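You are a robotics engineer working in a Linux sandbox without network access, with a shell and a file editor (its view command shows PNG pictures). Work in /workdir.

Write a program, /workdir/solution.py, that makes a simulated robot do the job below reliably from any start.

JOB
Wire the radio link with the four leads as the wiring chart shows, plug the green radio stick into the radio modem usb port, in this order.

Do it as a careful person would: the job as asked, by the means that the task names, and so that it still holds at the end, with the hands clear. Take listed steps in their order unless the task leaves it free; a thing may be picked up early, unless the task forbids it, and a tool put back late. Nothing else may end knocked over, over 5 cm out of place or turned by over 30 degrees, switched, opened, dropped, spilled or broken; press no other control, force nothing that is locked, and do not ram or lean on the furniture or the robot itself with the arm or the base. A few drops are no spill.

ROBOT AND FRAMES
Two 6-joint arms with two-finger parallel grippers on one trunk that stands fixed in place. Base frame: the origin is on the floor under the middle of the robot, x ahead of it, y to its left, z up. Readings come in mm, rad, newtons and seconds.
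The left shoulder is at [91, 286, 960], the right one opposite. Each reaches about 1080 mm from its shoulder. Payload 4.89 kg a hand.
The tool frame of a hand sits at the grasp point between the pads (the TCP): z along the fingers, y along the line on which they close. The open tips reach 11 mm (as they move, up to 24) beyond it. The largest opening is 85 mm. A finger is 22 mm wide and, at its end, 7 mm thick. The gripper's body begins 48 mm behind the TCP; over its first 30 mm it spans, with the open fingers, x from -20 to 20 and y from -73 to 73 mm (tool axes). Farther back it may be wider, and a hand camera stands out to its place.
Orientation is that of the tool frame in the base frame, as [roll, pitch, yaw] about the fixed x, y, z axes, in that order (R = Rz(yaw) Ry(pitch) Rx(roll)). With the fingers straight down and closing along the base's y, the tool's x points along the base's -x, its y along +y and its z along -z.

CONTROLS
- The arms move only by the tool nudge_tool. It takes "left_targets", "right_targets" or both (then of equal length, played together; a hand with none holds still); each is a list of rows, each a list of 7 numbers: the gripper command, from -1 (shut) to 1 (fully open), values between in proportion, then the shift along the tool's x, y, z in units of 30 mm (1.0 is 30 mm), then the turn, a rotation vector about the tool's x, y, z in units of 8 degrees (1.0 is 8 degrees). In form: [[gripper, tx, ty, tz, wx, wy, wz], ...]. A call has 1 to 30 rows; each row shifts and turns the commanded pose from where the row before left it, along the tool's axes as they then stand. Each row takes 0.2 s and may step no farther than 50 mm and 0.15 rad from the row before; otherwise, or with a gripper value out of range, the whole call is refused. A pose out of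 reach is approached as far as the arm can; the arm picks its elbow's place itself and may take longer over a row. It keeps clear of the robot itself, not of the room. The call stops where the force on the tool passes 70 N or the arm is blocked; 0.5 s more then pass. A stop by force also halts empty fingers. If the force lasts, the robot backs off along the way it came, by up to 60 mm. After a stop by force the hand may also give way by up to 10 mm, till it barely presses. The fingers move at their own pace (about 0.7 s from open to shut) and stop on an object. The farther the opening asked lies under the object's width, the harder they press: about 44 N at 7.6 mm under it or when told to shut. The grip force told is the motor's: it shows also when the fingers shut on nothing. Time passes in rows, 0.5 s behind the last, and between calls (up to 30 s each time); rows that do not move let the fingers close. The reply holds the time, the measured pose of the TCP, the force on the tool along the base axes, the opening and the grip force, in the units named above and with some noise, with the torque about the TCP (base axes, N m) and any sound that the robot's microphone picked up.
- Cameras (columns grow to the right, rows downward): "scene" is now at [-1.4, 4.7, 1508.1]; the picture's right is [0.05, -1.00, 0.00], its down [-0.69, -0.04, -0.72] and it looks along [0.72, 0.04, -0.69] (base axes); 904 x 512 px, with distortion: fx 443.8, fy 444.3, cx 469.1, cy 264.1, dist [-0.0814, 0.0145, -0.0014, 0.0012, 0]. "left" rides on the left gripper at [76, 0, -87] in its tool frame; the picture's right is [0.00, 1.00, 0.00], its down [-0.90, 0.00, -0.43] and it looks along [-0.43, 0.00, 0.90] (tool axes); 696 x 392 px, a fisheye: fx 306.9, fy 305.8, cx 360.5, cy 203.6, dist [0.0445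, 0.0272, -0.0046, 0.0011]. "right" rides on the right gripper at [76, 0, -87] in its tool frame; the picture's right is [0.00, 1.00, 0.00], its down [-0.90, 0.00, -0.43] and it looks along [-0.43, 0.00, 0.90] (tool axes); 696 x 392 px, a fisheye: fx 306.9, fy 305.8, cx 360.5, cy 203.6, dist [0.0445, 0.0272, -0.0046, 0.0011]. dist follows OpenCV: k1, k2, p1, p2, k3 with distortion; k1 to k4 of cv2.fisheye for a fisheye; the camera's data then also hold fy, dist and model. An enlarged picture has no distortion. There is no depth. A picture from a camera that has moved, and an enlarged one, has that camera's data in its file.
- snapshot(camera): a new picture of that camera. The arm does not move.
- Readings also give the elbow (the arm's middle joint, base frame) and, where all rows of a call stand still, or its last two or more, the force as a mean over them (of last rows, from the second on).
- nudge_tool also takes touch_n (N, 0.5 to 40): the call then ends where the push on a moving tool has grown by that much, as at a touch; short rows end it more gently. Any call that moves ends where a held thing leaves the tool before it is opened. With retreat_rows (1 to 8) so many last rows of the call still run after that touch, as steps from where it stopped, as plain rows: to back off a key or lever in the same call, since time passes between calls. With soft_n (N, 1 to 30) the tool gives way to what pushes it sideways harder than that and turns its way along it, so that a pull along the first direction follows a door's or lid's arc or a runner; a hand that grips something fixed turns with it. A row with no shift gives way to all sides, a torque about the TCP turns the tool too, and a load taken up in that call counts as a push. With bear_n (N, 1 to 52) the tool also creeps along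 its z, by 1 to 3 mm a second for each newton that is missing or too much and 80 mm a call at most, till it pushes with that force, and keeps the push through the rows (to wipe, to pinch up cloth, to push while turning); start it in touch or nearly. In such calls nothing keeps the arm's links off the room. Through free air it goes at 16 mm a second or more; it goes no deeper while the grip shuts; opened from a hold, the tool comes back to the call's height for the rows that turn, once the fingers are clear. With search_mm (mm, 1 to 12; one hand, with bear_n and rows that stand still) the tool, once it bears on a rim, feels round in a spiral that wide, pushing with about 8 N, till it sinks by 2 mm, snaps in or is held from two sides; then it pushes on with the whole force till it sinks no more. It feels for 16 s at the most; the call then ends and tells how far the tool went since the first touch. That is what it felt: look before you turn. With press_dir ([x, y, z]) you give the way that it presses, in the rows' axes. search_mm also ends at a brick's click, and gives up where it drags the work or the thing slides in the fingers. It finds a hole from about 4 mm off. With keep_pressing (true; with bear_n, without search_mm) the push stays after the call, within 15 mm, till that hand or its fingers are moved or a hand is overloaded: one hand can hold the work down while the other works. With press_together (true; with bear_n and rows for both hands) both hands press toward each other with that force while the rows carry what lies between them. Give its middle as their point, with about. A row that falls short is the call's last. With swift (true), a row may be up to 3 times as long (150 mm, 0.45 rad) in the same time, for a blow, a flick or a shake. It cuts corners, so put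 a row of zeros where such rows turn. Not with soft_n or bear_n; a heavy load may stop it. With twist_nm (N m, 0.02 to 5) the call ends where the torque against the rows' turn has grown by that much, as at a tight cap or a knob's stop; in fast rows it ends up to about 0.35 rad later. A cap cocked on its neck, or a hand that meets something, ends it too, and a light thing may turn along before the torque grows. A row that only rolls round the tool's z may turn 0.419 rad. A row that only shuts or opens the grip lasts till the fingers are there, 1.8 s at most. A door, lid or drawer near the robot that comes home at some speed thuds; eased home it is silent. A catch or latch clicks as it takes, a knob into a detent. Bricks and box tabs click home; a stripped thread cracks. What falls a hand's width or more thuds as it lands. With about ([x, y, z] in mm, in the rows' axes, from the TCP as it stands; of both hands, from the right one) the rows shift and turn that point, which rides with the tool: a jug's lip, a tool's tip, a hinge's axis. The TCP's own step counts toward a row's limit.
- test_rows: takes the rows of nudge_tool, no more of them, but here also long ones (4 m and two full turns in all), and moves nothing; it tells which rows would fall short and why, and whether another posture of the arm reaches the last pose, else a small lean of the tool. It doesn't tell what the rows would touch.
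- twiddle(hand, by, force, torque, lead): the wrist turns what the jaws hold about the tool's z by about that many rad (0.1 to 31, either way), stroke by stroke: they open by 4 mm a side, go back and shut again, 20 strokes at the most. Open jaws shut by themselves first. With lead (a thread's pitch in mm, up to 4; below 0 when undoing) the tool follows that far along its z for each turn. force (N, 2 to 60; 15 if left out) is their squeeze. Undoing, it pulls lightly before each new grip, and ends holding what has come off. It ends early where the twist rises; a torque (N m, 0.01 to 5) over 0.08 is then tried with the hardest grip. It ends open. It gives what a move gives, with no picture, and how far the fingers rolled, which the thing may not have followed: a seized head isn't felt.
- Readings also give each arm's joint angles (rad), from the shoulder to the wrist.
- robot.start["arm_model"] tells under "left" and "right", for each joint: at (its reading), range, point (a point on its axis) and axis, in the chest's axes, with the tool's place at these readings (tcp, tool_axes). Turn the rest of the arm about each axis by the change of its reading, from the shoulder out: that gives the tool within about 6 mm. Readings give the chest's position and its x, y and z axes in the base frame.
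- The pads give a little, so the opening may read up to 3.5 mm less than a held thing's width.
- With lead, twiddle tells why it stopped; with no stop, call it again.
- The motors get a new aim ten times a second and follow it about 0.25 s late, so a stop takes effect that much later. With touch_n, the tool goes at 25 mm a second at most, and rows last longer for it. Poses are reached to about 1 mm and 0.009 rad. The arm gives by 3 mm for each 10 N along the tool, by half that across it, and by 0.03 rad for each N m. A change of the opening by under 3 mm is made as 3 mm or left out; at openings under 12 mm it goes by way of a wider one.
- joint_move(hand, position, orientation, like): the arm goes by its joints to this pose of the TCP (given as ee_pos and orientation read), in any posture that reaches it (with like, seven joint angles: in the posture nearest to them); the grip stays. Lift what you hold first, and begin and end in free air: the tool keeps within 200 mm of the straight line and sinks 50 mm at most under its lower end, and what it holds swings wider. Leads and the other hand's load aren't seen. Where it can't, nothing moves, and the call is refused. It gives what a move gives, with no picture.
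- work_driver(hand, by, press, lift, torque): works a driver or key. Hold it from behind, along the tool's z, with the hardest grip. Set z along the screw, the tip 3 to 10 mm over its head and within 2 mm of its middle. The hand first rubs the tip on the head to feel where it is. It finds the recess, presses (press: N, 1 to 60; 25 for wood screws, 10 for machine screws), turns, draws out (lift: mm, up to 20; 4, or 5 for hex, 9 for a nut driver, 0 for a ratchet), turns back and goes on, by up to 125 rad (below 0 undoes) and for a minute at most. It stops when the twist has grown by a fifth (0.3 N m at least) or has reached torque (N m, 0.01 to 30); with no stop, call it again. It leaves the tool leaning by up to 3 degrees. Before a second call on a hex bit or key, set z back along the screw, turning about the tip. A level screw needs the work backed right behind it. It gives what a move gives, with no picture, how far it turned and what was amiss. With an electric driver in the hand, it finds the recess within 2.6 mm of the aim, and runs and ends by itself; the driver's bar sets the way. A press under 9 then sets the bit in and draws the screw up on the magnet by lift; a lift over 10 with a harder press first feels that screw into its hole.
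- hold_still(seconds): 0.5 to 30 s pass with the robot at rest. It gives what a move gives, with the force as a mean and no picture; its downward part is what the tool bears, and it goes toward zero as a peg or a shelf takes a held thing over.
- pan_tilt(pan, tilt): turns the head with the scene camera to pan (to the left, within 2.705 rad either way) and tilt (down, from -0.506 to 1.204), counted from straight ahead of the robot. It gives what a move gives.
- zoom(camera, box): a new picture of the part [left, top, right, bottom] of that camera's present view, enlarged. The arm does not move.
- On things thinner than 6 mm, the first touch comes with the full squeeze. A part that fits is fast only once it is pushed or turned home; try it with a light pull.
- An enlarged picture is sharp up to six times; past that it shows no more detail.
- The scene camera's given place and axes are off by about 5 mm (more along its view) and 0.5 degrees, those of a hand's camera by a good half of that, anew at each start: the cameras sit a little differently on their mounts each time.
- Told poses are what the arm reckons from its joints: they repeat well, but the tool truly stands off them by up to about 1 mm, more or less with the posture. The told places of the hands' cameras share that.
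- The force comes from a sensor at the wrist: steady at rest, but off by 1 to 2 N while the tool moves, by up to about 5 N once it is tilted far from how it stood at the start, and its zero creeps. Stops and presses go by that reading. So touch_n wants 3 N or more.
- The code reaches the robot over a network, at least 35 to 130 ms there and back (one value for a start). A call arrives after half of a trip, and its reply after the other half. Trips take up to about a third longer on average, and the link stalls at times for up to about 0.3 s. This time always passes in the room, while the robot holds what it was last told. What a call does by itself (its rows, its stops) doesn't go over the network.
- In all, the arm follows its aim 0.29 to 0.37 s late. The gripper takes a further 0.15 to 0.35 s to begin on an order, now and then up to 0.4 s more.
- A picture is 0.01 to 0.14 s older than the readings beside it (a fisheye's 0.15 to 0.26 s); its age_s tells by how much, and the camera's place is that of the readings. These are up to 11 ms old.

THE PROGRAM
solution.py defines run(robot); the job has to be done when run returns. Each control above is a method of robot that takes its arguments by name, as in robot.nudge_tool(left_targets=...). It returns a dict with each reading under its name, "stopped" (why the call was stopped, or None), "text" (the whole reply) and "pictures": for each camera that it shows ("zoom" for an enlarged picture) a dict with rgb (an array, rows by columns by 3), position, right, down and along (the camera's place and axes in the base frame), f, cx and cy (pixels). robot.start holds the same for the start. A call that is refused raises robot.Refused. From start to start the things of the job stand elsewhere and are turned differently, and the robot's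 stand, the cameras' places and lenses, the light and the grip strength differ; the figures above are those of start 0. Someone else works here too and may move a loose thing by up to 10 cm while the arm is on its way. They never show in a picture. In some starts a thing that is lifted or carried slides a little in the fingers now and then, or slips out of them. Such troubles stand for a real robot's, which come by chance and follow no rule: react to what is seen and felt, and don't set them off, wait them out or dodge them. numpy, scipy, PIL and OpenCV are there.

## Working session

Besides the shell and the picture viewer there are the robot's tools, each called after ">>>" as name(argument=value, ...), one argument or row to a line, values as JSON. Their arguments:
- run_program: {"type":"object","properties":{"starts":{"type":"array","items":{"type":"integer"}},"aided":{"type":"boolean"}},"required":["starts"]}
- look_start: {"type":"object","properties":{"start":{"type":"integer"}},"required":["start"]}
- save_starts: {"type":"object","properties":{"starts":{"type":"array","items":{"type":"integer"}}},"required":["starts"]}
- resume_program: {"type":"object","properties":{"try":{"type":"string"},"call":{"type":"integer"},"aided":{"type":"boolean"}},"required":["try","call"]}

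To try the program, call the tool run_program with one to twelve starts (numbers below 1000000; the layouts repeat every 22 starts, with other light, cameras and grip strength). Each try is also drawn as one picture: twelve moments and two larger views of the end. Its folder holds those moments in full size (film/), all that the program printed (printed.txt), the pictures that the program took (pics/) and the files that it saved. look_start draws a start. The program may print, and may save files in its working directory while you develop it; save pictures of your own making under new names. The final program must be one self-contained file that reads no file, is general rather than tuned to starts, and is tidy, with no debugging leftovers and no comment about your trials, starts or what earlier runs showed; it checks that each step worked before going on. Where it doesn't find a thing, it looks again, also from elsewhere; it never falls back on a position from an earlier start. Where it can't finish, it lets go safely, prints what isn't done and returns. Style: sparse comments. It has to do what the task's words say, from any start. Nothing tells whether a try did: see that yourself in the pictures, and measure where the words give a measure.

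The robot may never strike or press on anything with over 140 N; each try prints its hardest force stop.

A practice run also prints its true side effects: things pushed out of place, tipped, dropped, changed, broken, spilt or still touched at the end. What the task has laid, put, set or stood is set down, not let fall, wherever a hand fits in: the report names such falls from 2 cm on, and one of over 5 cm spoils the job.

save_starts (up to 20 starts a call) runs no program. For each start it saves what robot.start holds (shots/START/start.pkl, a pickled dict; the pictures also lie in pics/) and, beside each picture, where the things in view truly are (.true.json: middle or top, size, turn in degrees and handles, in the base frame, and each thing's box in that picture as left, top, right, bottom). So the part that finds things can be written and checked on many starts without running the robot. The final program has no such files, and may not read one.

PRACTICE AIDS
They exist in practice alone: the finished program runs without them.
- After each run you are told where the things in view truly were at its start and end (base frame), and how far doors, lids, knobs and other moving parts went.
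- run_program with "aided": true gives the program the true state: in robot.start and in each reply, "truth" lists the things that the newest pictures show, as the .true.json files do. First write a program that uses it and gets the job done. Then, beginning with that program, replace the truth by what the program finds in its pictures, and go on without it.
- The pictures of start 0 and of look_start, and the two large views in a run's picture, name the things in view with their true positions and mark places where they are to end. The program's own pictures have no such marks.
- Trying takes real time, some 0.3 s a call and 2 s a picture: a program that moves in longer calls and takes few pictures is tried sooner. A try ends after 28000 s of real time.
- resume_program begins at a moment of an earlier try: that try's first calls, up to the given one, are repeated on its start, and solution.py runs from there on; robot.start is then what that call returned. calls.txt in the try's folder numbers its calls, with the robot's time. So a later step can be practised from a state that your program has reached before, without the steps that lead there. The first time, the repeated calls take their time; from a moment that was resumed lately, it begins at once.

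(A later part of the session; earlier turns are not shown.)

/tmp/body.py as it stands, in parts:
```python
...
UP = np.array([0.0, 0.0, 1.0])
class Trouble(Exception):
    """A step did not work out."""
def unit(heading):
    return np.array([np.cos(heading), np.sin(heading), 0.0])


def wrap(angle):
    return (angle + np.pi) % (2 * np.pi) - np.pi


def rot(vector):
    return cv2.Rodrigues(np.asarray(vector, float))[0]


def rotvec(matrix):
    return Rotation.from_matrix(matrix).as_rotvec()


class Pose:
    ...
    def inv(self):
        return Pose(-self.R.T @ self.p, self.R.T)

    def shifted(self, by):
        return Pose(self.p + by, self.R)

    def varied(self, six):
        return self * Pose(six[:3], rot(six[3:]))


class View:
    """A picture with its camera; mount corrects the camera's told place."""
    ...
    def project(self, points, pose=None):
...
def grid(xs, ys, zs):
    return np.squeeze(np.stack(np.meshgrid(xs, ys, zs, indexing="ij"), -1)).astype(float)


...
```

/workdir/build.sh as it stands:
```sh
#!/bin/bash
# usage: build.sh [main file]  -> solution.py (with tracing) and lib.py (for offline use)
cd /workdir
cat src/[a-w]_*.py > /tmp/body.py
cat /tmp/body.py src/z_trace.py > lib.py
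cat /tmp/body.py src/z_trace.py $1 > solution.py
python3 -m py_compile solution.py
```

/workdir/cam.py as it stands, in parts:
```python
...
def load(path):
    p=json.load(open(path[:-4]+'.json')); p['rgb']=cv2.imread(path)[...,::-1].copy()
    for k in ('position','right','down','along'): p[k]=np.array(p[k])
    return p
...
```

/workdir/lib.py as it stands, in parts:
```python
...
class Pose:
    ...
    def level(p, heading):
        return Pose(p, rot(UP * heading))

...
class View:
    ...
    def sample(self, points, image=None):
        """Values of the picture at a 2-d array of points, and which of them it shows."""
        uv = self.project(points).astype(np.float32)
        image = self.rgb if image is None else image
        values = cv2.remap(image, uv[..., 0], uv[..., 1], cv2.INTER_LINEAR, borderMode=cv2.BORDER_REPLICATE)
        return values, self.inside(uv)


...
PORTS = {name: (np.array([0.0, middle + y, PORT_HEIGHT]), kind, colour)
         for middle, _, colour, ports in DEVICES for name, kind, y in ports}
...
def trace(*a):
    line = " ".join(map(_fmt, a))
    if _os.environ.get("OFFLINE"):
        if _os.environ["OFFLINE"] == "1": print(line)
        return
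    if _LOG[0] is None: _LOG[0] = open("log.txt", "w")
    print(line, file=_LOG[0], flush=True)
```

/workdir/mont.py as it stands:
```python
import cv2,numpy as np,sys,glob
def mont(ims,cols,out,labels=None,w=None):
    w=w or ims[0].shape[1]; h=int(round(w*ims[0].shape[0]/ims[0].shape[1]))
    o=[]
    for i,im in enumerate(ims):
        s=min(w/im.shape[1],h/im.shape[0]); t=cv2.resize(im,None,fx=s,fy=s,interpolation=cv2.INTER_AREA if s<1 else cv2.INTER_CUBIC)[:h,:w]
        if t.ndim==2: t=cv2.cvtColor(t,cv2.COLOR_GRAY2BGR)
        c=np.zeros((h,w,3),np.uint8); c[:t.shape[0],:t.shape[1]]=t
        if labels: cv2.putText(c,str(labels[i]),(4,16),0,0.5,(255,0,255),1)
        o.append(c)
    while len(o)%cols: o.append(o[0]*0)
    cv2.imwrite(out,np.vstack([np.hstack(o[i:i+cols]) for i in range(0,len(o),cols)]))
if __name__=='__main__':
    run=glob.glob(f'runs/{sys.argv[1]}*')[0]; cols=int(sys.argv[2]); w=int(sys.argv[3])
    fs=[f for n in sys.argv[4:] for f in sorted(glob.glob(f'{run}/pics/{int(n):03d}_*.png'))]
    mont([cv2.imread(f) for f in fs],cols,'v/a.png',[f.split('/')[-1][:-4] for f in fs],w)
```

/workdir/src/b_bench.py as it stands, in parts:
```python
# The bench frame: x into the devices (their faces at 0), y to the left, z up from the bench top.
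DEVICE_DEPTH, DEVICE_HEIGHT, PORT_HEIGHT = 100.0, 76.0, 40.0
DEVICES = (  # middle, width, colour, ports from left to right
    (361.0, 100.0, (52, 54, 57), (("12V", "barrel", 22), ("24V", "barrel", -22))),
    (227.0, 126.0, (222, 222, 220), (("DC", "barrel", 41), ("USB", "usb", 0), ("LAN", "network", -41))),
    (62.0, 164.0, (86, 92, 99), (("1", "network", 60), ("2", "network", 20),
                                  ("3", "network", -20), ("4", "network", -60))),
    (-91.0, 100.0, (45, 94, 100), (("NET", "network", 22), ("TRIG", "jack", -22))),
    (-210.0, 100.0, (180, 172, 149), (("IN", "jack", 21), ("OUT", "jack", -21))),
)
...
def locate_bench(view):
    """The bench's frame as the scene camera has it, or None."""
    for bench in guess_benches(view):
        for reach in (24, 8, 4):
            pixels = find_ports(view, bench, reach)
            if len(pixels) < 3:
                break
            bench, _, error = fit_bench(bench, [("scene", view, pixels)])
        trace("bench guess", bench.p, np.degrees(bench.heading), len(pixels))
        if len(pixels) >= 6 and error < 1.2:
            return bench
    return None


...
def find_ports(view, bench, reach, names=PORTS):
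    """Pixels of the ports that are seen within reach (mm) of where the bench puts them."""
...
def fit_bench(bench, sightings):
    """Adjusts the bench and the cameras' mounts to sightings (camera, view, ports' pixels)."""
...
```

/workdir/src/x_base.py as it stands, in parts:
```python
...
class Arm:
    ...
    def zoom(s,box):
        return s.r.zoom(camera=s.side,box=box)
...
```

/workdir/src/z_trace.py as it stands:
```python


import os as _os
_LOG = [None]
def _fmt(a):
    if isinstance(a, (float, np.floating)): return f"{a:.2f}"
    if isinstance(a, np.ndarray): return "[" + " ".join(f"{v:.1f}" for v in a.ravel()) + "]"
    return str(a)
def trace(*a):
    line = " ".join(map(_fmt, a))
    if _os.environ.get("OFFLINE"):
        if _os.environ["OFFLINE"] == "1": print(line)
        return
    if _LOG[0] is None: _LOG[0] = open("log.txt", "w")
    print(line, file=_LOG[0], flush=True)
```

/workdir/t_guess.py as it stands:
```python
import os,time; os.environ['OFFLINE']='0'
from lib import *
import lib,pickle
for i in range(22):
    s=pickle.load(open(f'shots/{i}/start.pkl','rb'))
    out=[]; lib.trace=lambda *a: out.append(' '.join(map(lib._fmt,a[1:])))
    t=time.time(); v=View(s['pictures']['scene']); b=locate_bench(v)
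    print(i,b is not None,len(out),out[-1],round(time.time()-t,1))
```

```bash
cd /workdir; python3 - <<'E'
s=open('src/b_bench.py').read()
s=s.replace('''        for reach in (24, 8, 4):
            pixels = find_ports(view, bench, reach)
            if len(pixels) < 3:
                break
            bench, _, error = fit_bench(bench, [("scene", view, pixels)])
''','''        view.pose = view.told
        for reach in (24, 8, 4):
            pixels = find_ports(view, bench, reach)
            if len(pixels) < 3:
                break
            bench, mounts, error = fit_bench(bench, [("scene", view, pixels)])
            view.pose = view.told.varied(mounts["scene"])
''')
open('src/b_bench.py','w').write(s)
E
cat > src/c_arm.py <<'E'

STILL = [0.0] * 6
CAMERA = Pose([76, 0, -87], np.array([[0, -0.902, -0.431], [1, 0, 0], [0, -0.431, 0.902]]))


def tool_axes(heading, lean):
    """Fingers down, leaning towards the heading and closing across it."""
    return rot(UP * heading) @ rot([0, np.pi - lean, 0])


class Arm:
    def __init__(self, robot, side):
        self.robot, self.side, self.opening = robot, side, 85.0
        self.reply = robot.start
        self.aim = self.pose
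        model = robot.start["arm_model"][side]
        point, axis, tcp = (np.array(model[k]) for k in ("point", "axis", "tcp"))
        self.base = point[0] + robot.start["chest position"]
        self.upper, self.fore = (np.linalg.norm(np.cross(point[j] - point[i], axis[1])) for i, j in ((1, 3), (3, 4)))
        self.wrist = abs((point[6] - point[5]) @ axis[5])
        self.hand = abs((tcp - point[5]) @ axis[6])
        self.offset = (point[6] - point[0]) @ axis[1]

    @property
    def pose(self):
        return Pose(self.reply[self.side + "_ee_pos"],
                    Rotation.from_euler("xyz", self.reply[self.side + "_orientation"]).as_matrix())

    @property
    def gap(self):
        return self.reply[self.side + "_finger_gap"]

    @property
    def force(self):
        return np.array(self.reply[self.side + "_wrist_force"])

    def posture(self, pose):
        """Reach to spare (mm), the arm's azimuth, and points along its links."""
        centre = pose.p - self.hand * pose.R[:, 2] - self.base
        radius = max(np.hypot(*centre[:2]), 1.0)
        azimuth = np.arctan2(centre[1], centre[0]) - np.arcsin(np.clip(self.offset / radius, -1, 1))
        out, across = unit(azimuth), unit(azimuth + np.pi / 2)
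        link = np.cross(pose.R[:, 2], across)
        wrist = centre - self.wrist * link / np.linalg.norm(link) - self.offset * across
        span = np.linalg.norm(wrist)
        rise = np.arctan2(wrist[2], wrist @ out) + np.arccos(
            np.clip((span ** 2 + self.upper ** 2 - self.fore ** 2) / (2 * span * self.upper), -1, 1))
        elbow = self.upper * (np.cos(rise) * out + np.sin(rise) * UP)
        side = self.offset * across
        points = self.base + np.array([side, elbow + side, elbow, wrist, wrist + side, centre])
        return min(self.upper + self.fore - span, radius - 230), azimuth, points

    def twist(self, pose):
        """Heading of the hand against the arm's azimuth."""
        return wrap(np.arctan2(-pose.R[0, 1], pose.R[1, 1]) - self.posture(pose)[1])

    def call(self, rows, **options):
        grip = float(np.clip(self.opening / 42.5 - 1, -1, 1))
        rows = [[grip, *map(float, row)] for row in rows]
        self.reply = self.robot.nudge_tool(**{self.side + "_targets": rows}, **options)
        for row in np.array(rows):
            self.aim = self.aim.varied(np.r_[row[1:4] * 30, row[4:] * np.radians(8)])
        if self.reply["stopped"] or options.get("bear_n") or np.linalg.norm(self.aim.p - self.pose.p) > 4:
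            self.aim = self.pose
        trace("   ", self.side, len(rows), "t", self.reply["time_s"], self.pose.p, "F", self.force, "gap", self.gap,
              (self.reply["stopped"] or "")[:110], *[l for l in self.reply["text"].split("\n") if "heard" in l])
        return self.reply["stopped"]

    def follow(self, poses, step=40.0, **options):
        """Moves through the poses; tells why it stopped short, or None."""
        rows, at = [], self.aim
        for goal in poses:
            legs = [goal]
            if abs(self.twist(goal) - self.twist(at)) > 2.0:
                turn = self.twist(goal) - self.twist(at) + self.posture(goal)[1] - self.posture(at)[1]
                legs.insert(0, Pose((at.p + goal.p) / 2, rot(UP * turn / 2) @ at.R))
            for leg in legs:
                shift, turn = leg.p - at.p, rotvec(at.R.T @ leg.R)
                n = int(max(np.linalg.norm(shift) / step, np.linalg.norm(turn) / min(0.13, step / 200))) + 1
                for _ in range(n):
                    rows.append(np.r_[at.R.T @ shift / n / 30, turn / n / np.radians(8)])
                    at = Pose(at.p + shift / n, at.R @ rot(turn / n))
        for part in np.array_split(rows, -(-len(rows) // 30)):
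            stopped = self.call(part, **options)
            if stopped:
                return stopped
        return None

    def move(self, *poses, step=40.0, exact=False):
        stopped = self.follow(poses, step)
        goal = poses[-1]
        miss = goal.p - self.pose.p
        if not stopped and np.linalg.norm(miss) > (0.6 if exact else 4):
            stopped = self.follow([Pose(self.aim.p + miss, goal.R)], step)
        if stopped or np.linalg.norm(goal.p - self.pose.p) > 5:
            raise Trouble(f"the {self.side} hand did not get where it was sent")

    def fingers(self, opening):
        self.opening = opening
        self.call([STILL])

E
cat > src/x_survey.py <<'E'

import pickle
def run(robot):
    view = View(robot.start["pictures"]["scene"])
    bench = locate_bench(view)
    arms = {s: Arm(robot, s) for s in ("left", "right")}
    homes = {}
    for s, arm in arms.items():
        for deg in range(30, -41, -5):
            az = np.radians(deg) * (1 if s == "left" else -1)
            home = Pose(arm.base + 370 * unit(az) + arm.offset * unit(az + np.pi / 2) + 170 * UP, tool_axes(az, 0))
            if bench.inv()(arm.posture(home)[2])[:, 0].max() < 70:
                break
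        trace("home", s, deg, home.p)
        homes[s] = home
        arm.move(home)
    data = []
    r = robot.snapshot(camera="scene"); data.append(("scene", r["pictures"]["scene"]))
    for lo, hi in ((-370, 130), (60, 560)):
        px = View(r["pictures"]["scene"]).project(bench(grid([-320, 130], [lo, hi], [0, 76]).reshape(-1, 3)))
        box = [*px.min(0), *px.max(0)]
        z = robot.zoom(camera="scene", box=[int(v) for v in box]); data.append(("scene", z["pictures"]["zoom"]))
        trace(box, z["text"], z["pictures"]["zoom"]["rgb"].shape)
    for s, views in (("left", ((300, 0, 10), (230, 35, 40), (200, -35, 40), (60, -20, 15), (60, 0, 45))),
                     ("right", ((-150, 0, 10), (-120, -35, 40), (-60, 35, 40), (40, 20, 15), (40, 0, 45)))):
        arm = arms[s]
        for y, h, lean in views:
            R = tool_axes(bench.heading + np.radians(h), np.radians(lean))
            pose = Pose(bench([0, y, 40]) - R @ (CAMERA.p + 220 * CAMERA.R[:, 2]), R)
            m, _, pts = arm.posture(pose)
            trace("view", s, y, h, lean, m, bench.inv()(pts)[:, 0].max())
            if m < 15 or bench.inv()(pts)[:, 0].max() > 70: continue
            arm.move(pose)
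            trace("elbow", pts[2], arm.reply[s + "_elbow"])
            data.append((s, robot.snapshot(camera=s)["pictures"][s]))
        data.append((s, robot.zoom(camera=s, box=[240, 83, 480, 323])["pictures"]["zoom"]))
        if s == "left":
            for p, h in (((-20, 400, 230), 0), ((100, 450, 230), -40)):
                pose = Pose(bench(p), tool_axes(bench.heading + np.radians(h), 0.3))
                pose = Pose(bench(p) - [60, 0, 0], pose.R)
                if arm.posture(pose)[0] > 10:
                    arm.move(arm.aim.shifted([0, 0, 60]) if arm.aim.p[2] < 900 else arm.aim, pose)
                    data.append((s, robot.snapshot(camera=s)["pictures"][s]))
        arm.move(arm.aim.shifted([-50, 0, 80]), homes[s])
    pickle.dump((bench.p, bench.heading, data), open("survey.pkl", "wb"))
E
./build.sh src/x_survey.py; python3 t_guess.py
```

```text
0 True 1 [893.2 -20.3 739.7] 0.07 11 3.2
1 True 1 [642.2 73.2 718.3] -45.16 10 3.2
2 True 1 [897.6 -18.2 730.1] 0.87 10 3.2
3 True 1 [901.5 -14.0 739.3] 0.18 12 3.2
4 True 1 [900.5 -4.0 735.4] 0.60 12 3.2
5 True 1 [894.7 39.2 734.9] 0.59 11 3.1
6 True 1 [889.6 -6.5 720.9] 0.17 12 3.1
7 True 1 [902.1 -1.5 730.4] 0.55 11 3.1
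8 True 1 [898.4 -17.0 734.7] 0.06 13 3.3
9 True 1 [639.3 61.9 724.2] -44.57 10 3.1
10 True 1 [912.4 -1.0 743.5] 0.84 13 3.2
11 True 1 [905.7 -4.3 735.5] 0.68 11 3.1
12 True 1 [897.3 17.4 742.0] -0.97 9 3.1
13 True 1 [909.3 39.0 736.8] 0.35 11 3.2
14 True 1 [891.9 1.2 740.6] 1.12 11 3.1
15 True 1 [902.7 -0.8 748.5] -0.68 8 3.1
16 True 1 [896.0 -14.3 739.9] 1.01 10 3.2
17 True 1 [906.2 49.5 737.0] -0.26 6 3.1
18 True 1 [643.9 75.5 733.8] -44.76 10 2.9
19 True 1 [908.7 0.0 735.8] 0.54 11 2.7
20 True 1 [625.9 69.5 724.8] -44.76 10 2.8
21 True 1 [902.4 -3.2 744.9] 1.44 10 3.1
```

>>> run_program(
  starts=[7,9,13,20],
)

```text
start 7: the program ran to its end; ended at 53 s after 33 calls; force stops 0; side effects: none; picture: runs/006_start7/film.png
truly, at the start (base frame, mm): blue network lead middle [719.0, 354.0, 743.0]; blue network plug middle [815.0, 423.0, 747.0], turned -81.0 degrees; blue network plug middle [832.0, 320.0, 747.0], turned -81.0 degrees; red trigger lead middle [716.0, 227.0, 743.0]; red trigger plug middle [831.0, 259.0, 747.0], turned -100.0 degrees; red trigger plug middle [812.0, 156.0, 747.0], turned -100.0 degrees; black power lead middle [701.0, 38.0, 743.0]; black power plug middle [818.0, 47.0, 747.0], turned -112.0 degrees; black power plug middle [779.0, -50.0, 747.0], turned -112.0 degrees; yellow network lead middle [690.0, -214.0, 743.0]; yellow network plug middle [765.0, -122.0, 747.0], turned -65.0 degrees; yellow network plug middle [809.0, -217.0, 747.0], turned -65.0 degrees; green radio stick middle [876.0, 482.0, 748.0], turned -96.0 degrees; yellow cleaning cloth middle [819.0, 708.0, 851.0], its own corners [[948.0, 849.0, 851.0], [688.0, 839.0, 851.0], [695.0, 576.0, 851.0], [954.0, 586.0, 852.0]], 100%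 lying open
truly, at the end (base frame, mm): blue network lead middle [719.0, 354.0, 743.0]; blue network plug middle [815.0, 423.0, 747.0], turned -81.0 degrees; blue network plug middle [832.0, 320.0, 747.0], turned -81.0 degrees; red trigger lead middle [716.0, 227.0, 743.0]; red trigger plug middle [831.0, 259.0, 747.0], turned -100.0 degrees; red trigger plug middle [812.0, 156.0, 747.0], turned -100.0 degrees; black power lead middle [701.0, 38.0, 743.0]; black power plug middle [818.0, 47.0, 747.0], turned -112.0 degrees; black power plug middle [779.0, -50.0, 747.0], turned -112.0 degrees; yellow network lead middle [690.0, -214.0, 743.0]; yellow network plug middle [765.0, -122.0, 747.0], turned -65.0 degrees; yellow network plug middle [809.0, -217.0, 747.0], turned -65.0 degrees; green radio stick middle [876.0, 482.0, 748.0], turned -96.0 degrees; radio modem usb port middle [901.0, 227.0, 780.0], turned -90.0 degrees
truly, parts that move: top tool drawer unit drawer slides from 0 (shut) to 405 (open) mm: 0 at the start, 0 to 0 on the way, 0 at the end

start 9: the program ran to its end; ended at 41 s after 31 calls; force stops 0; side effects: none; picture: runs/006_start9/film.png
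truly, at the start (base frame, mm): blue network lead middle [720.0, 434.0, 743.0]; blue network plug middle [838.0, 446.0, 747.0], turned -110.0 degrees; blue network plug middle [802.0, 348.0, 747.0], turned -110.0 degrees; red trigger lead middle [637.0, 309.0, 743.0]; red trigger plug middle [754.0, 291.0, 747.0], turned -125.0 degrees; red trigger plug middle [695.0, 205.0, 747.0], turned -124.0 degrees; black power lead middle [531.0, 316.0, 745.0]; black power plug middle [640.0, 266.0, 748.0], turned -139.0 degrees; black power plug middle [552.0, 201.0, 747.0], turned -143.0 degrees; yellow network lead middle [384.0, 86.0, 743.0]; yellow network plug middle [489.0, 32.0, 747.0], turned -143.0 degrees; yellow network plug middle [406.0, -30.0, 747.0], turned -143.0 degrees
truly, at the end (base frame, mm): blue network lead middle [720.0, 434.0, 743.0]; blue network plug middle [838.0, 446.0, 747.0], turned -110.0 degrees; blue network plug middle [802.0, 348.0, 747.0], turned -110.0 degrees; red trigger lead middle [637.0, 309.0, 743.0]; red trigger plug middle [754.0, 291.0, 747.0], turned -125.0 degrees; red trigger plug middle [695.0, 205.0, 747.0], turned -124.0 degrees; black power lead middle [531.0, 316.0, 745.0]; black power plug middle [640.0, 266.0, 748.0], turned -139.0 degrees; black power plug middle [552.0, 201.0, 747.0], turned -143.0 degrees; yellow network lead middle [384.0, 86.0, 743.0]; yellow network plug middle [489.0, 32.0, 747.0], turned -143.0 degrees; yellow network plug middle [406.0, -30.0, 747.0], turned -143.0 degrees; green radio stick middle [1007.0, 312.0, 748.0], turned -143.0 degrees; radio modem usb port middle [798.0, 231.0, 780.0], turned -135.0 degrees

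start 13: the program ran to its end; ended at 46 s after 33 calls; force stops 0; side effects: none; picture: runs/006_start13/film.png
truly, at the start (base frame, mm): blue network lead middle [611.0, 277.0, 743.0]; blue network plug middle [711.0, 340.0, 747.0], turned -84.0 degrees; blue network plug middle [722.0, 236.0, 747.0], turned -84.0 degrees; red trigger lead middle [709.0, 293.0, 752.0]; red trigger plug middle [806.0, 359.0, 747.0], turned -83.0 degrees; red trigger plug middle [819.0, 256.0, 747.0], turned -83.0 degrees; black power lead middle [641.0, 61.0, 743.0]; black power plug middle [744.0, 117.0, 747.0], turned -88.0 degrees; black power plug middle [748.0, 13.0, 747.0], turned -88.0 degrees; yellow network lead middle [720.0, -119.0, 743.0]; yellow network plug middle [815.0, -47.0, 747.0], turned -79.0 degrees; yellow network plug middle [835.0, -149.0, 747.0], turned -79.0 degrees; green radio stick middle [1027.0, 497.0, 748.0], turned -102.0 degrees; yellow cleaning cloth middle [819.0, 758.0, 851.0], its own corners [[948.0, 899.0, 851.0], [688.0, 889.0, 851.0], [695.0, 626.0, 851.0], [954.0, 636.0, 852.0]], 100% lying open
truly, at the end (base frame, mm): blue network lead middle [611.0, 277.0, 743.0]; blue network plug middle [711.0, 340.0, 747.0], turned -84.0 degrees; blue network plug middle [722.0, 236.0, 747.0], turned -84.0 degrees; red trigger lead middle [709.0, 293.0, 752.0]; red trigger plug middle [806.0, 359.0, 747.0], turned -83.0 degrees; red trigger plug middle [819.0, 256.0, 747.0], turned -83.0 degrees; black power lead middle [641.0, 61.0, 743.0]; black power plug middle [744.0, 117.0, 747.0], turned -88.0 degrees; black power plug middle [748.0, 13.0, 747.0], turned -88.0 degrees; yellow network lead middle [720.0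, -119.0, 743.0]; yellow network plug middle [815.0, -47.0, 747.0], turned -79.0 degrees; yellow network plug middle [835.0, -149.0, 747.0], turned -79.0 degrees; green radio stick middle [1027.0, 497.0, 748.0], turned -102.0 degrees; radio modem usb port middle [901.0, 277.0, 780.0], turned -90.0 degrees

start 20: the program ran to its end; ended at 42 s after 31 calls; force stops 0; side effects: none; picture: runs/006_start20/film.png
truly, at the start (base frame, mm): blue network lead middle [630.0, 480.0, 743.0]; blue network plug middle [748.0, 463.0, 747.0], turned -124.0 degrees; blue network plug middle [688.0, 377.0, 748.0], turned -124.0 degrees; red trigger lead middle [686.0, 393.0, 743.0]; red trigger plug middle [779.0, 320.0, 747.0], turned -154.0 degrees; red trigger plug middle [686.0, 274.0, 747.0], turned -154.0 degrees; black power lead middle [547.0, 236.0, 743.0]; black power plug middle [621.0, 146.0, 747.0], turned -167.0 degrees; black power plug middle [520.0, 122.0, 747.0], turned -167.0 degrees; yellow network lead middle [346.0, 92.0, 743.0]; yellow network plug middle [454.0, 45.0, 747.0], turned -139.0 degrees; yellow network plug middle [375.0, -23.0, 747.0], turned -139.0 degrees
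truly, at the end (base frame, mm): blue network lead middle [630.0, 480.0, 743.0]; blue network plug middle [748.0, 463.0, 747.0], turned -124.0 degrees; blue network plug middle [688.0, 377.0, 748.0], turned -124.0 degrees; red trigger lead middle [686.0, 393.0, 743.0]; red trigger plug middle [779.0, 320.0, 747.0], turned -154.0 degrees; red trigger plug middle [686.0, 274.0, 747.0], turned -154.0 degrees; black power lead middle [547.0, 236.0, 743.0]; black power plug middle [621.0, 146.0, 747.0], turned -167.0 degrees; black power plug middle [520.0, 122.0, 747.0], turned -167.0 degrees; yellow network lead middle [346.0, 92.0, 743.0]; yellow network plug middle [454.0, 45.0, 747.0], turned -139.0 degrees; yellow network plug middle [375.0, -23.0, 747.0], turned -139.0 degrees; green radio stick middle [1007.0, 314.0, 748.0], turned -147.0 degrees; radio modem usb port middle [798.0, 231.0, 780.0], turned -135.0 degrees
```

```bash
cd /workdir; grep -v '^    ' runs/006_start9/log.txt | cut -c1-150; cat > t_ba.py <<'E'
import os,time,sys; os.environ['OFFLINE']='0'
from lib import *
import pickle,glob
np.set_printoptions(precision=2,suppress=True,linewidth=150)
res={}
def calib(f):
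    p,h,data=pickle.load(open(f,'rb')); bench=Pose.level(p,h); mounts={}; S=[]
    for c,pic in data:
        v=View(pic,mounts.get(c,np.zeros(6)))
        names=[n for n in PORTS if np.linalg.norm(bench(PORTS[n][0])-v.pose.p)<(330 if c!='scene' else 1e4)]
        if not names: continue
        px=find_ports(v,bench,24 if c not in mounts else 8,names)
        if len(px)<2: continue
        S.append((c,v,px)); bench,mounts,e=fit_bench(bench,S)
    return bench,mounts,e,S,data
if __name__=='__main__':
  for f in sorted(glob.glob('runs/006*/survey.pkl')):
    bench,mounts,e,S,data=calib(f)
    print(f,bench.p,np.degrees(bench.heading).round(2),'usb',bench(PORTS['USB'][0]),e,[len(s[2]) for s in S])
    for c in mounts: print('  ',c,mounts[c][:3],mounts[c][3:]*1000)
    for c,v,px in S:
        if c=='scene': continue
        v.pose=v.told.varied(mounts[c])
        for n,uv in px.items():
            P=PORTS[n][0]; J=np.column_stack([v.project(bench(P+d))-v.project(bench(P)) for d in ([0,1,0],[0,0,1])])
            res.setdefault(n,[]).append(np.linalg.solve(J,uv-v.project(bench(P))))
  for n,r in res.items(): print(n,len(r),np.mean(r,0),np.std(r,0))
E
python3 t_ba.py
```

```text
bench guess [639.3 61.9 724.2] -44.57 10
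home left 30 [447.4 489.2 1130.0]
home right -15 [382.8 -195.0 1130.0]
[np.float64(365.3163074329132), np.float64(181.73568576508242), np.float64(724.35589096554), np.float64(507.5423498281015)] 1.51 times; it has an f, c
[np.float64(302.73463412513513), np.float64(93.06275812074901), np.float64(571.5565959978127), np.float64(304.6789805668436)] 2.39 times; it has an f,
view left 300 0 10 175.43 -79.91
elbow [339.2 437.6 1279.9] [339.1, 431.1, 1279.9]
view left 230 35 40 295.66 -197.90
elbow [307.6 410.2 1305.2] [306.8, 403.9, 1306.1]
view left 200 -35 40 250.03 -197.90
elbow [323.1 482.3 1287.9] [324.0, 476.1, 1288.0]
view left 60 -20 15 301.24 -103.04
elbow [256.1 392.5 1336.0] [253.9, 385.2, 1336.2]
view left 60 0 45 223.22 -263.21
elbow [291.6 421.9 1316.3] [291.8, 414.8, 1316.0]
view right -150 0 10 311.05 29.19
elbow [207.5 -323.8 1346.9] [205.0, -318.1, 1345.8]
view right -120 -35 40 132.74 -65.54
elbow [289.8 -192.7 1236.1] [284.9, -187.9, 1235.9]
view right -60 35 40 334.71 -66.02
elbow [235.3 -248.4 1307.2] [230.1, -244.1, 1308.0]
view right 40 20 15 162.82 15.33
elbow [292.9 -242.0 1267.8] [289.0, -236.1, 1268.1]
view right 40 0 45 114.37 -99.22
elbow [291.4 -149.9 1192.9] [284.8, -145.9, 1194.0]
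runs/006_start13/survey.pkl [894.68  50.44 739.98] 0.16 usb [894.06 277.44 779.98] 0.5888999509775873 [11, 10, 9, 3, 7, 8, 8, 9, 4, 2, 7, 6, 7, 10, 10, 3]
   left [-1.49 -0.94 -6.07] [ 0.91  1.55 -2.3 ]
   right [ 2.56 -0.23 -0.92] [ 0.69 -9.09 -4.02]
   scene [-13.27   0.78 -11.65] [-5.41  5.52 -3.72]
runs/006_start20/survey.pkl [632.82  74.62 740.28] -45.2 usb [793.89 234.57 780.28] 0.5924732870170533 [10, 9, 10, 7, 7, 7, 7, 10, 4, 5, 7, 6, 6, 10, 10, 3]
   left [1.55 0.84 1.74] [-4.15 -3.14 -0.39]
   right [ 2.68 -1.01  1.77] [ 2.36 -8.8  -3.06]
   scene [ -6.05 -10.43  -3.62] [-0.39  6.56 -0.12]
runs/006_start7/survey.pkl [894.83   0.67 741.24] -0.01 usb [894.88 227.67 781.24] 0.5172792135602436 [10, 9, 8, 5, 7, 8, 9, 10, 4, 3, 7, 6, 7, 10, 10, 3]
   left [ 0.85  3.23 -2.49] [-6.18 -6.07 -8.03]
   right [3.03 0.26 2.69] [-2.26 -6.8  -5.21]
   scene [ -8.18  -0.78 -10.71] [ 2.65 14.22 -6.42]
runs/006_start9/survey.pkl [633.19  75.51 741.82] -44.8 usb [793.14 236.59 781.82] 0.4607054563993878 [9, 9, 10, 2, 4, 8, 10, 4, 5, 7, 6, 7, 10, 10, 3]
   left [2.2  1.47 0.18] [-0.95 -0.43 -0.18]
   right [ 1.18  0.35 -1.55] [-6.28 -3.35  0.63]
   scene [-10.92  -7.85 -12.34] [-10.7    1.88  -0.6 ]
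DC 27 [ 0.12 -0.04] [0.47 0.45]
USB 29 [ 0.13 -0.09] [0.46 0.41]
LAN 28 [ 0.15 -0.09] [0.42 0.41]
1 27 [ 0.07 -0.  ] [0.37 0.41]
2 38 [-0.18  0.13] [0.67 0.49]
3 41 [-0.27  0.12] [0.62 0.48]
4 37 [-0.4   0.16] [0.58 0.43]
12V 9 [-0.42 -0.03] [0.67 0.65]
24V 11 [-0.46 -0.05] [0.61 0.43]
NET 27 [0.23 0.02] [0.72 0.47]
IN 24 [ 0.95 -0.13] [1.16 0.52]
TRIG 24 [-0.19 -0.03] [0.86 0.45]
OUT 16 [ 0.5  -0.33] [1.06 0.61]
```

```bash
cd /workdir; cat > t2.py <<'E'
from t_ba import *
import lib
C=[calib(f) for f in sorted(glob.glob('runs/006*/survey.pkl'))]
for it in range(5):
    res={}
    for k,(bench,mounts,e,S,data) in enumerate(C):
        bench,mounts,e=fit_bench(bench,S); C[k]=(bench,mounts,e,S,data)
        for c,v,px in S:
            if c=='scene': continue
            v.pose=v.told.varied(mounts[c]); r={}
            for n,uv in px.items():
                P=PORTS[n][0]; J=np.column_stack([v.project(bench(P+d))-v.project(bench(P)) for d in ([0,1,0],[0,0,1])])
                r[n]=np.linalg.solve(J,uv-v.project(bench(P)))
            for n in r: res.setdefault(n,[]).append(r[n]-np.mean(list(r.values()),0))
    for n in res: PORTS[n][0][1]+=np.median(res[n],0)[0]
print({n:round(PORTS[n][0][1]-PORTS['USB'][0][1]+227,1) for n in PORTS},[c[2] for c in C])
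rows=[]
for k in (2,3):
    bench,mounts,e,S,data=C[k]
    v=View(data[0][1],mounts['scene'])
    a=np.maximum(*[np.where((r:=View(data[j][1],mounts['scene']).sample(bench(grid(np.arange(300,-400,-1.25),np.arange(700,-450,-1.25),0))))[1][...,None],r[0],0) for j in (1,2)])
    a=np.ascontiguousarray(a)
    for x in range(-300,301,100): cv2.line(a,(0,int((300-x)/1.25)),(920,int((300-x)/1.25)),(255,0,0)); cv2.putText(a,str(x),(0,int((300-x)/1.25)),0,.4,(255,255,0))
    for y in range(-400,701,100): cv2.line(a,(int((700-y)/1.25),0),(int((700-y)/1.25),20),(255,0,0)); cv2.putText(a,str(y),(int((700-y)/1.25),30),0,.4,(255,255,0))
    rows.append(a)
cv2.imwrite('v/b.png',np.hstack(rows)[...,::-1])
E
python3 t2.py; ls runs/006_start9/pics | grep png | tr '\n' ' '; python3 - <<'E'
from mont import *
f=sorted(glob.glob('runs/006_start9/pics/*left.png'))[-2:]+sorted(glob.glob('runs/006_start13/pics/*left.png'))[-2:]
mont([cv2.imread(x) for x in f],2,'v/a.png',f)
E
```

```text
{'12V': np.float64(382.4), '24V': np.float64(338.3), 'DC': np.float64(268.1), 'USB': np.float64(227.0), 'LAN': np.float64(185.9), '1': np.float64(121.5), '2': np.float64(81.4), '3': np.float64(41.2), '4': np.float64(0.9), 'NET': np.float64(-69.5), 'TRIG': np.float64(-113.8), 'IN': np.float64(-188.2), 'OUT': np.float64(-230.5)} [np.float64(0.5295753479896104), np.float64(0.4974159790744336), np.float64(0.44781940268520476), np.float64(0.3785584846164662)]
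000_left.png 000_right.png 000_scene.png 004_scene.png 005_zoom.png 006_zoom.png 008_left.png 011_left.png 013_left.png 016_left.png 018_left.png 019_zoom.png 021_left.png 025_right.png 027_right.png 030_right.png 032_right.png 034_right.png 035_zoom.png 
```

View /workdir/v/b.png

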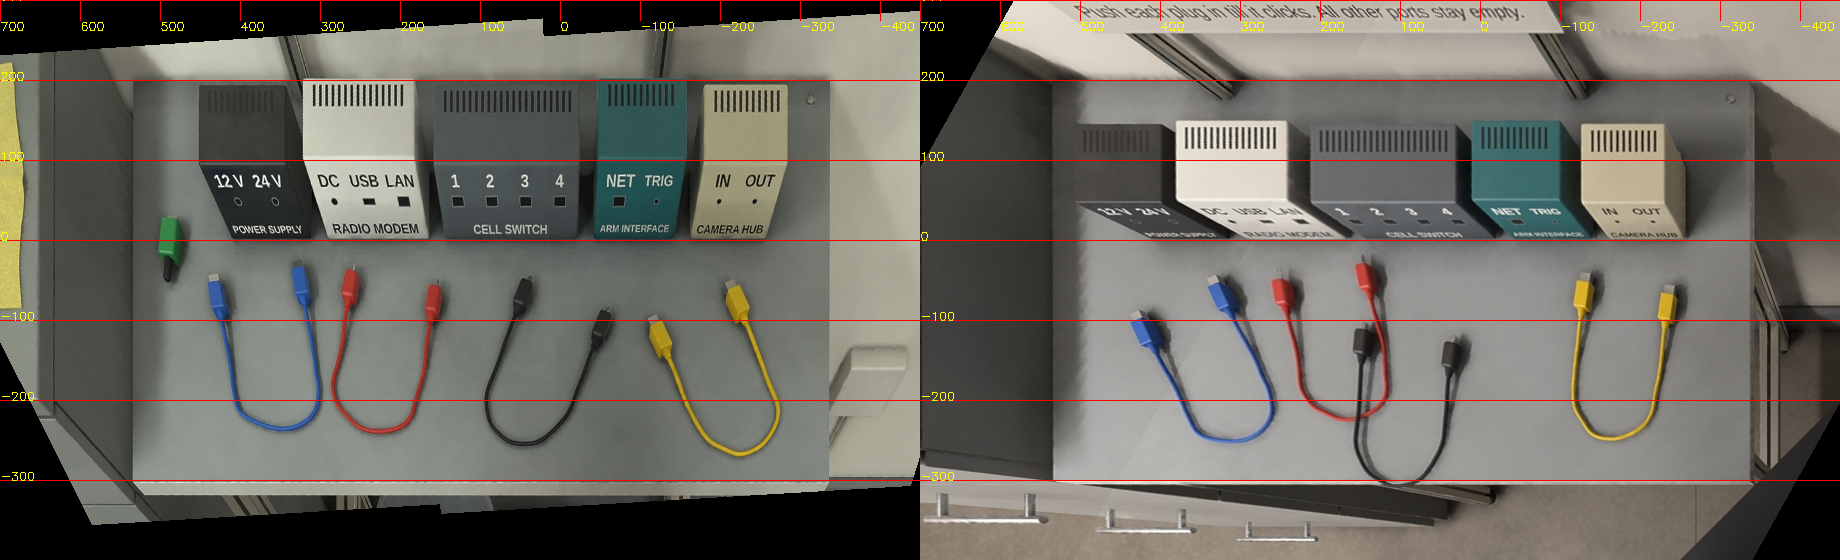

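View /workdir/v/a.png

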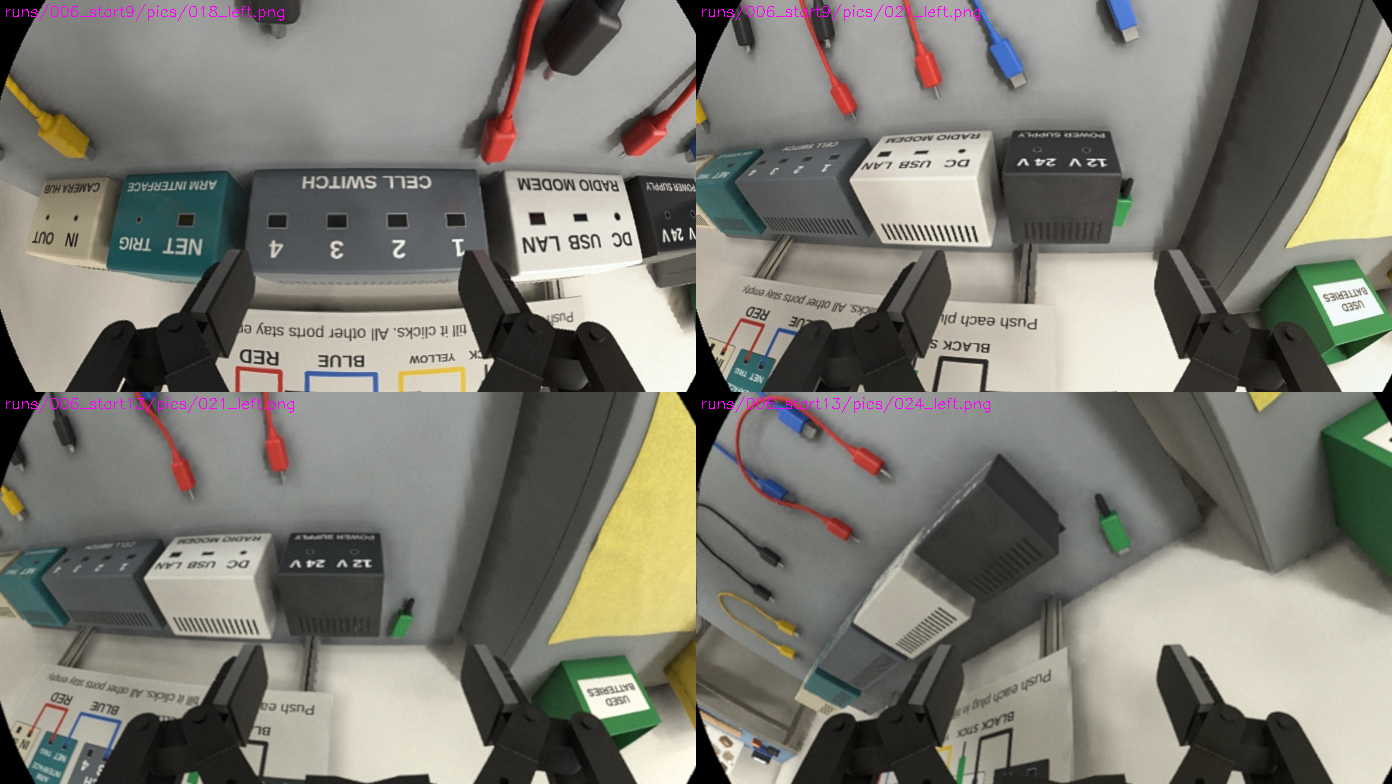

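```bash
cd /workdir
sed -i 's/(361.0, 100.0/(360.5, 100.0/; s/(62.0, 164.0/(61.5, 164.0/; s/(-91.0, 100.0/(-91.5, 100.0/; s/(-210.0, 100.0/(-209.5, 100.0/; s/DEVICE_DEPTH, DEVICE_HEIGHT, PORT_HEIGHT = 100.0, 76.0/DEVICE_DEPTH, DEVICE_HEIGHT, PORT_HEIGHT = 90.0, 80.0/' src/b_bench.py; ./build.sh; cat > t2.py <<'E'
from t_ba import *
import cam
bench,mounts,e,S,data=calib('runs/006_start7/survey.pkl')
print(mounts)
ims=[]
for run,n,c,h in (('004',23,(832,320),9),('004',23,(831,259),-10),('004',10,(818,47),-22),('004',2,(876,482),-6),('004',25,(876,482),-6)):
    v=View(cam.pic(run,n),mounts['left']); F=Pose.level([*c,747.5],np.radians(h))
    a,_=v.sample(F(grid(np.arange(50,-50,-.2),np.arange(25,-25,-.2),0)))
    L=(30,16,15,0) if c[0]!=876 else (40,20,16,7.5)
    for x in range(-40,41,10): cv2.line(a,(0,int((50-x)*5)),(30,int((50-x)*5)),(255,255,0))
    pts=F(grid([-L[0]/2+L[3],L[0]/2+L[3]],[-L[1]/2,L[1]/2],[-L[2]/2,L[2]/2]).reshape(-1,3))
    d=pts-v.pose.p; q=F.inv()(v.pose.p+d*((747.5-v.pose.p[2])/d[:,2])[:,None])
    for x,y,_ in q: cv2.circle(a,(int((25-y)*5),int((50-x)*5)),2,(0,255,255),-1)
    ims.append(a)
cv2.imwrite('v/a.png',np.hstack(ims)[...,::-1])
E
python3 t2.py
```

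```text
{'left': array([ 0.83,  3.2 , -2.6 , -0.01, -0.01, -0.01]), 'right': array([ 2.57,  0.14,  3.03, -0.  , -0.  , -0.  ]), 'scene': array([ -4.58,  -0.67, -10.16,   0.  ,   0.01,  -0.01])}
```

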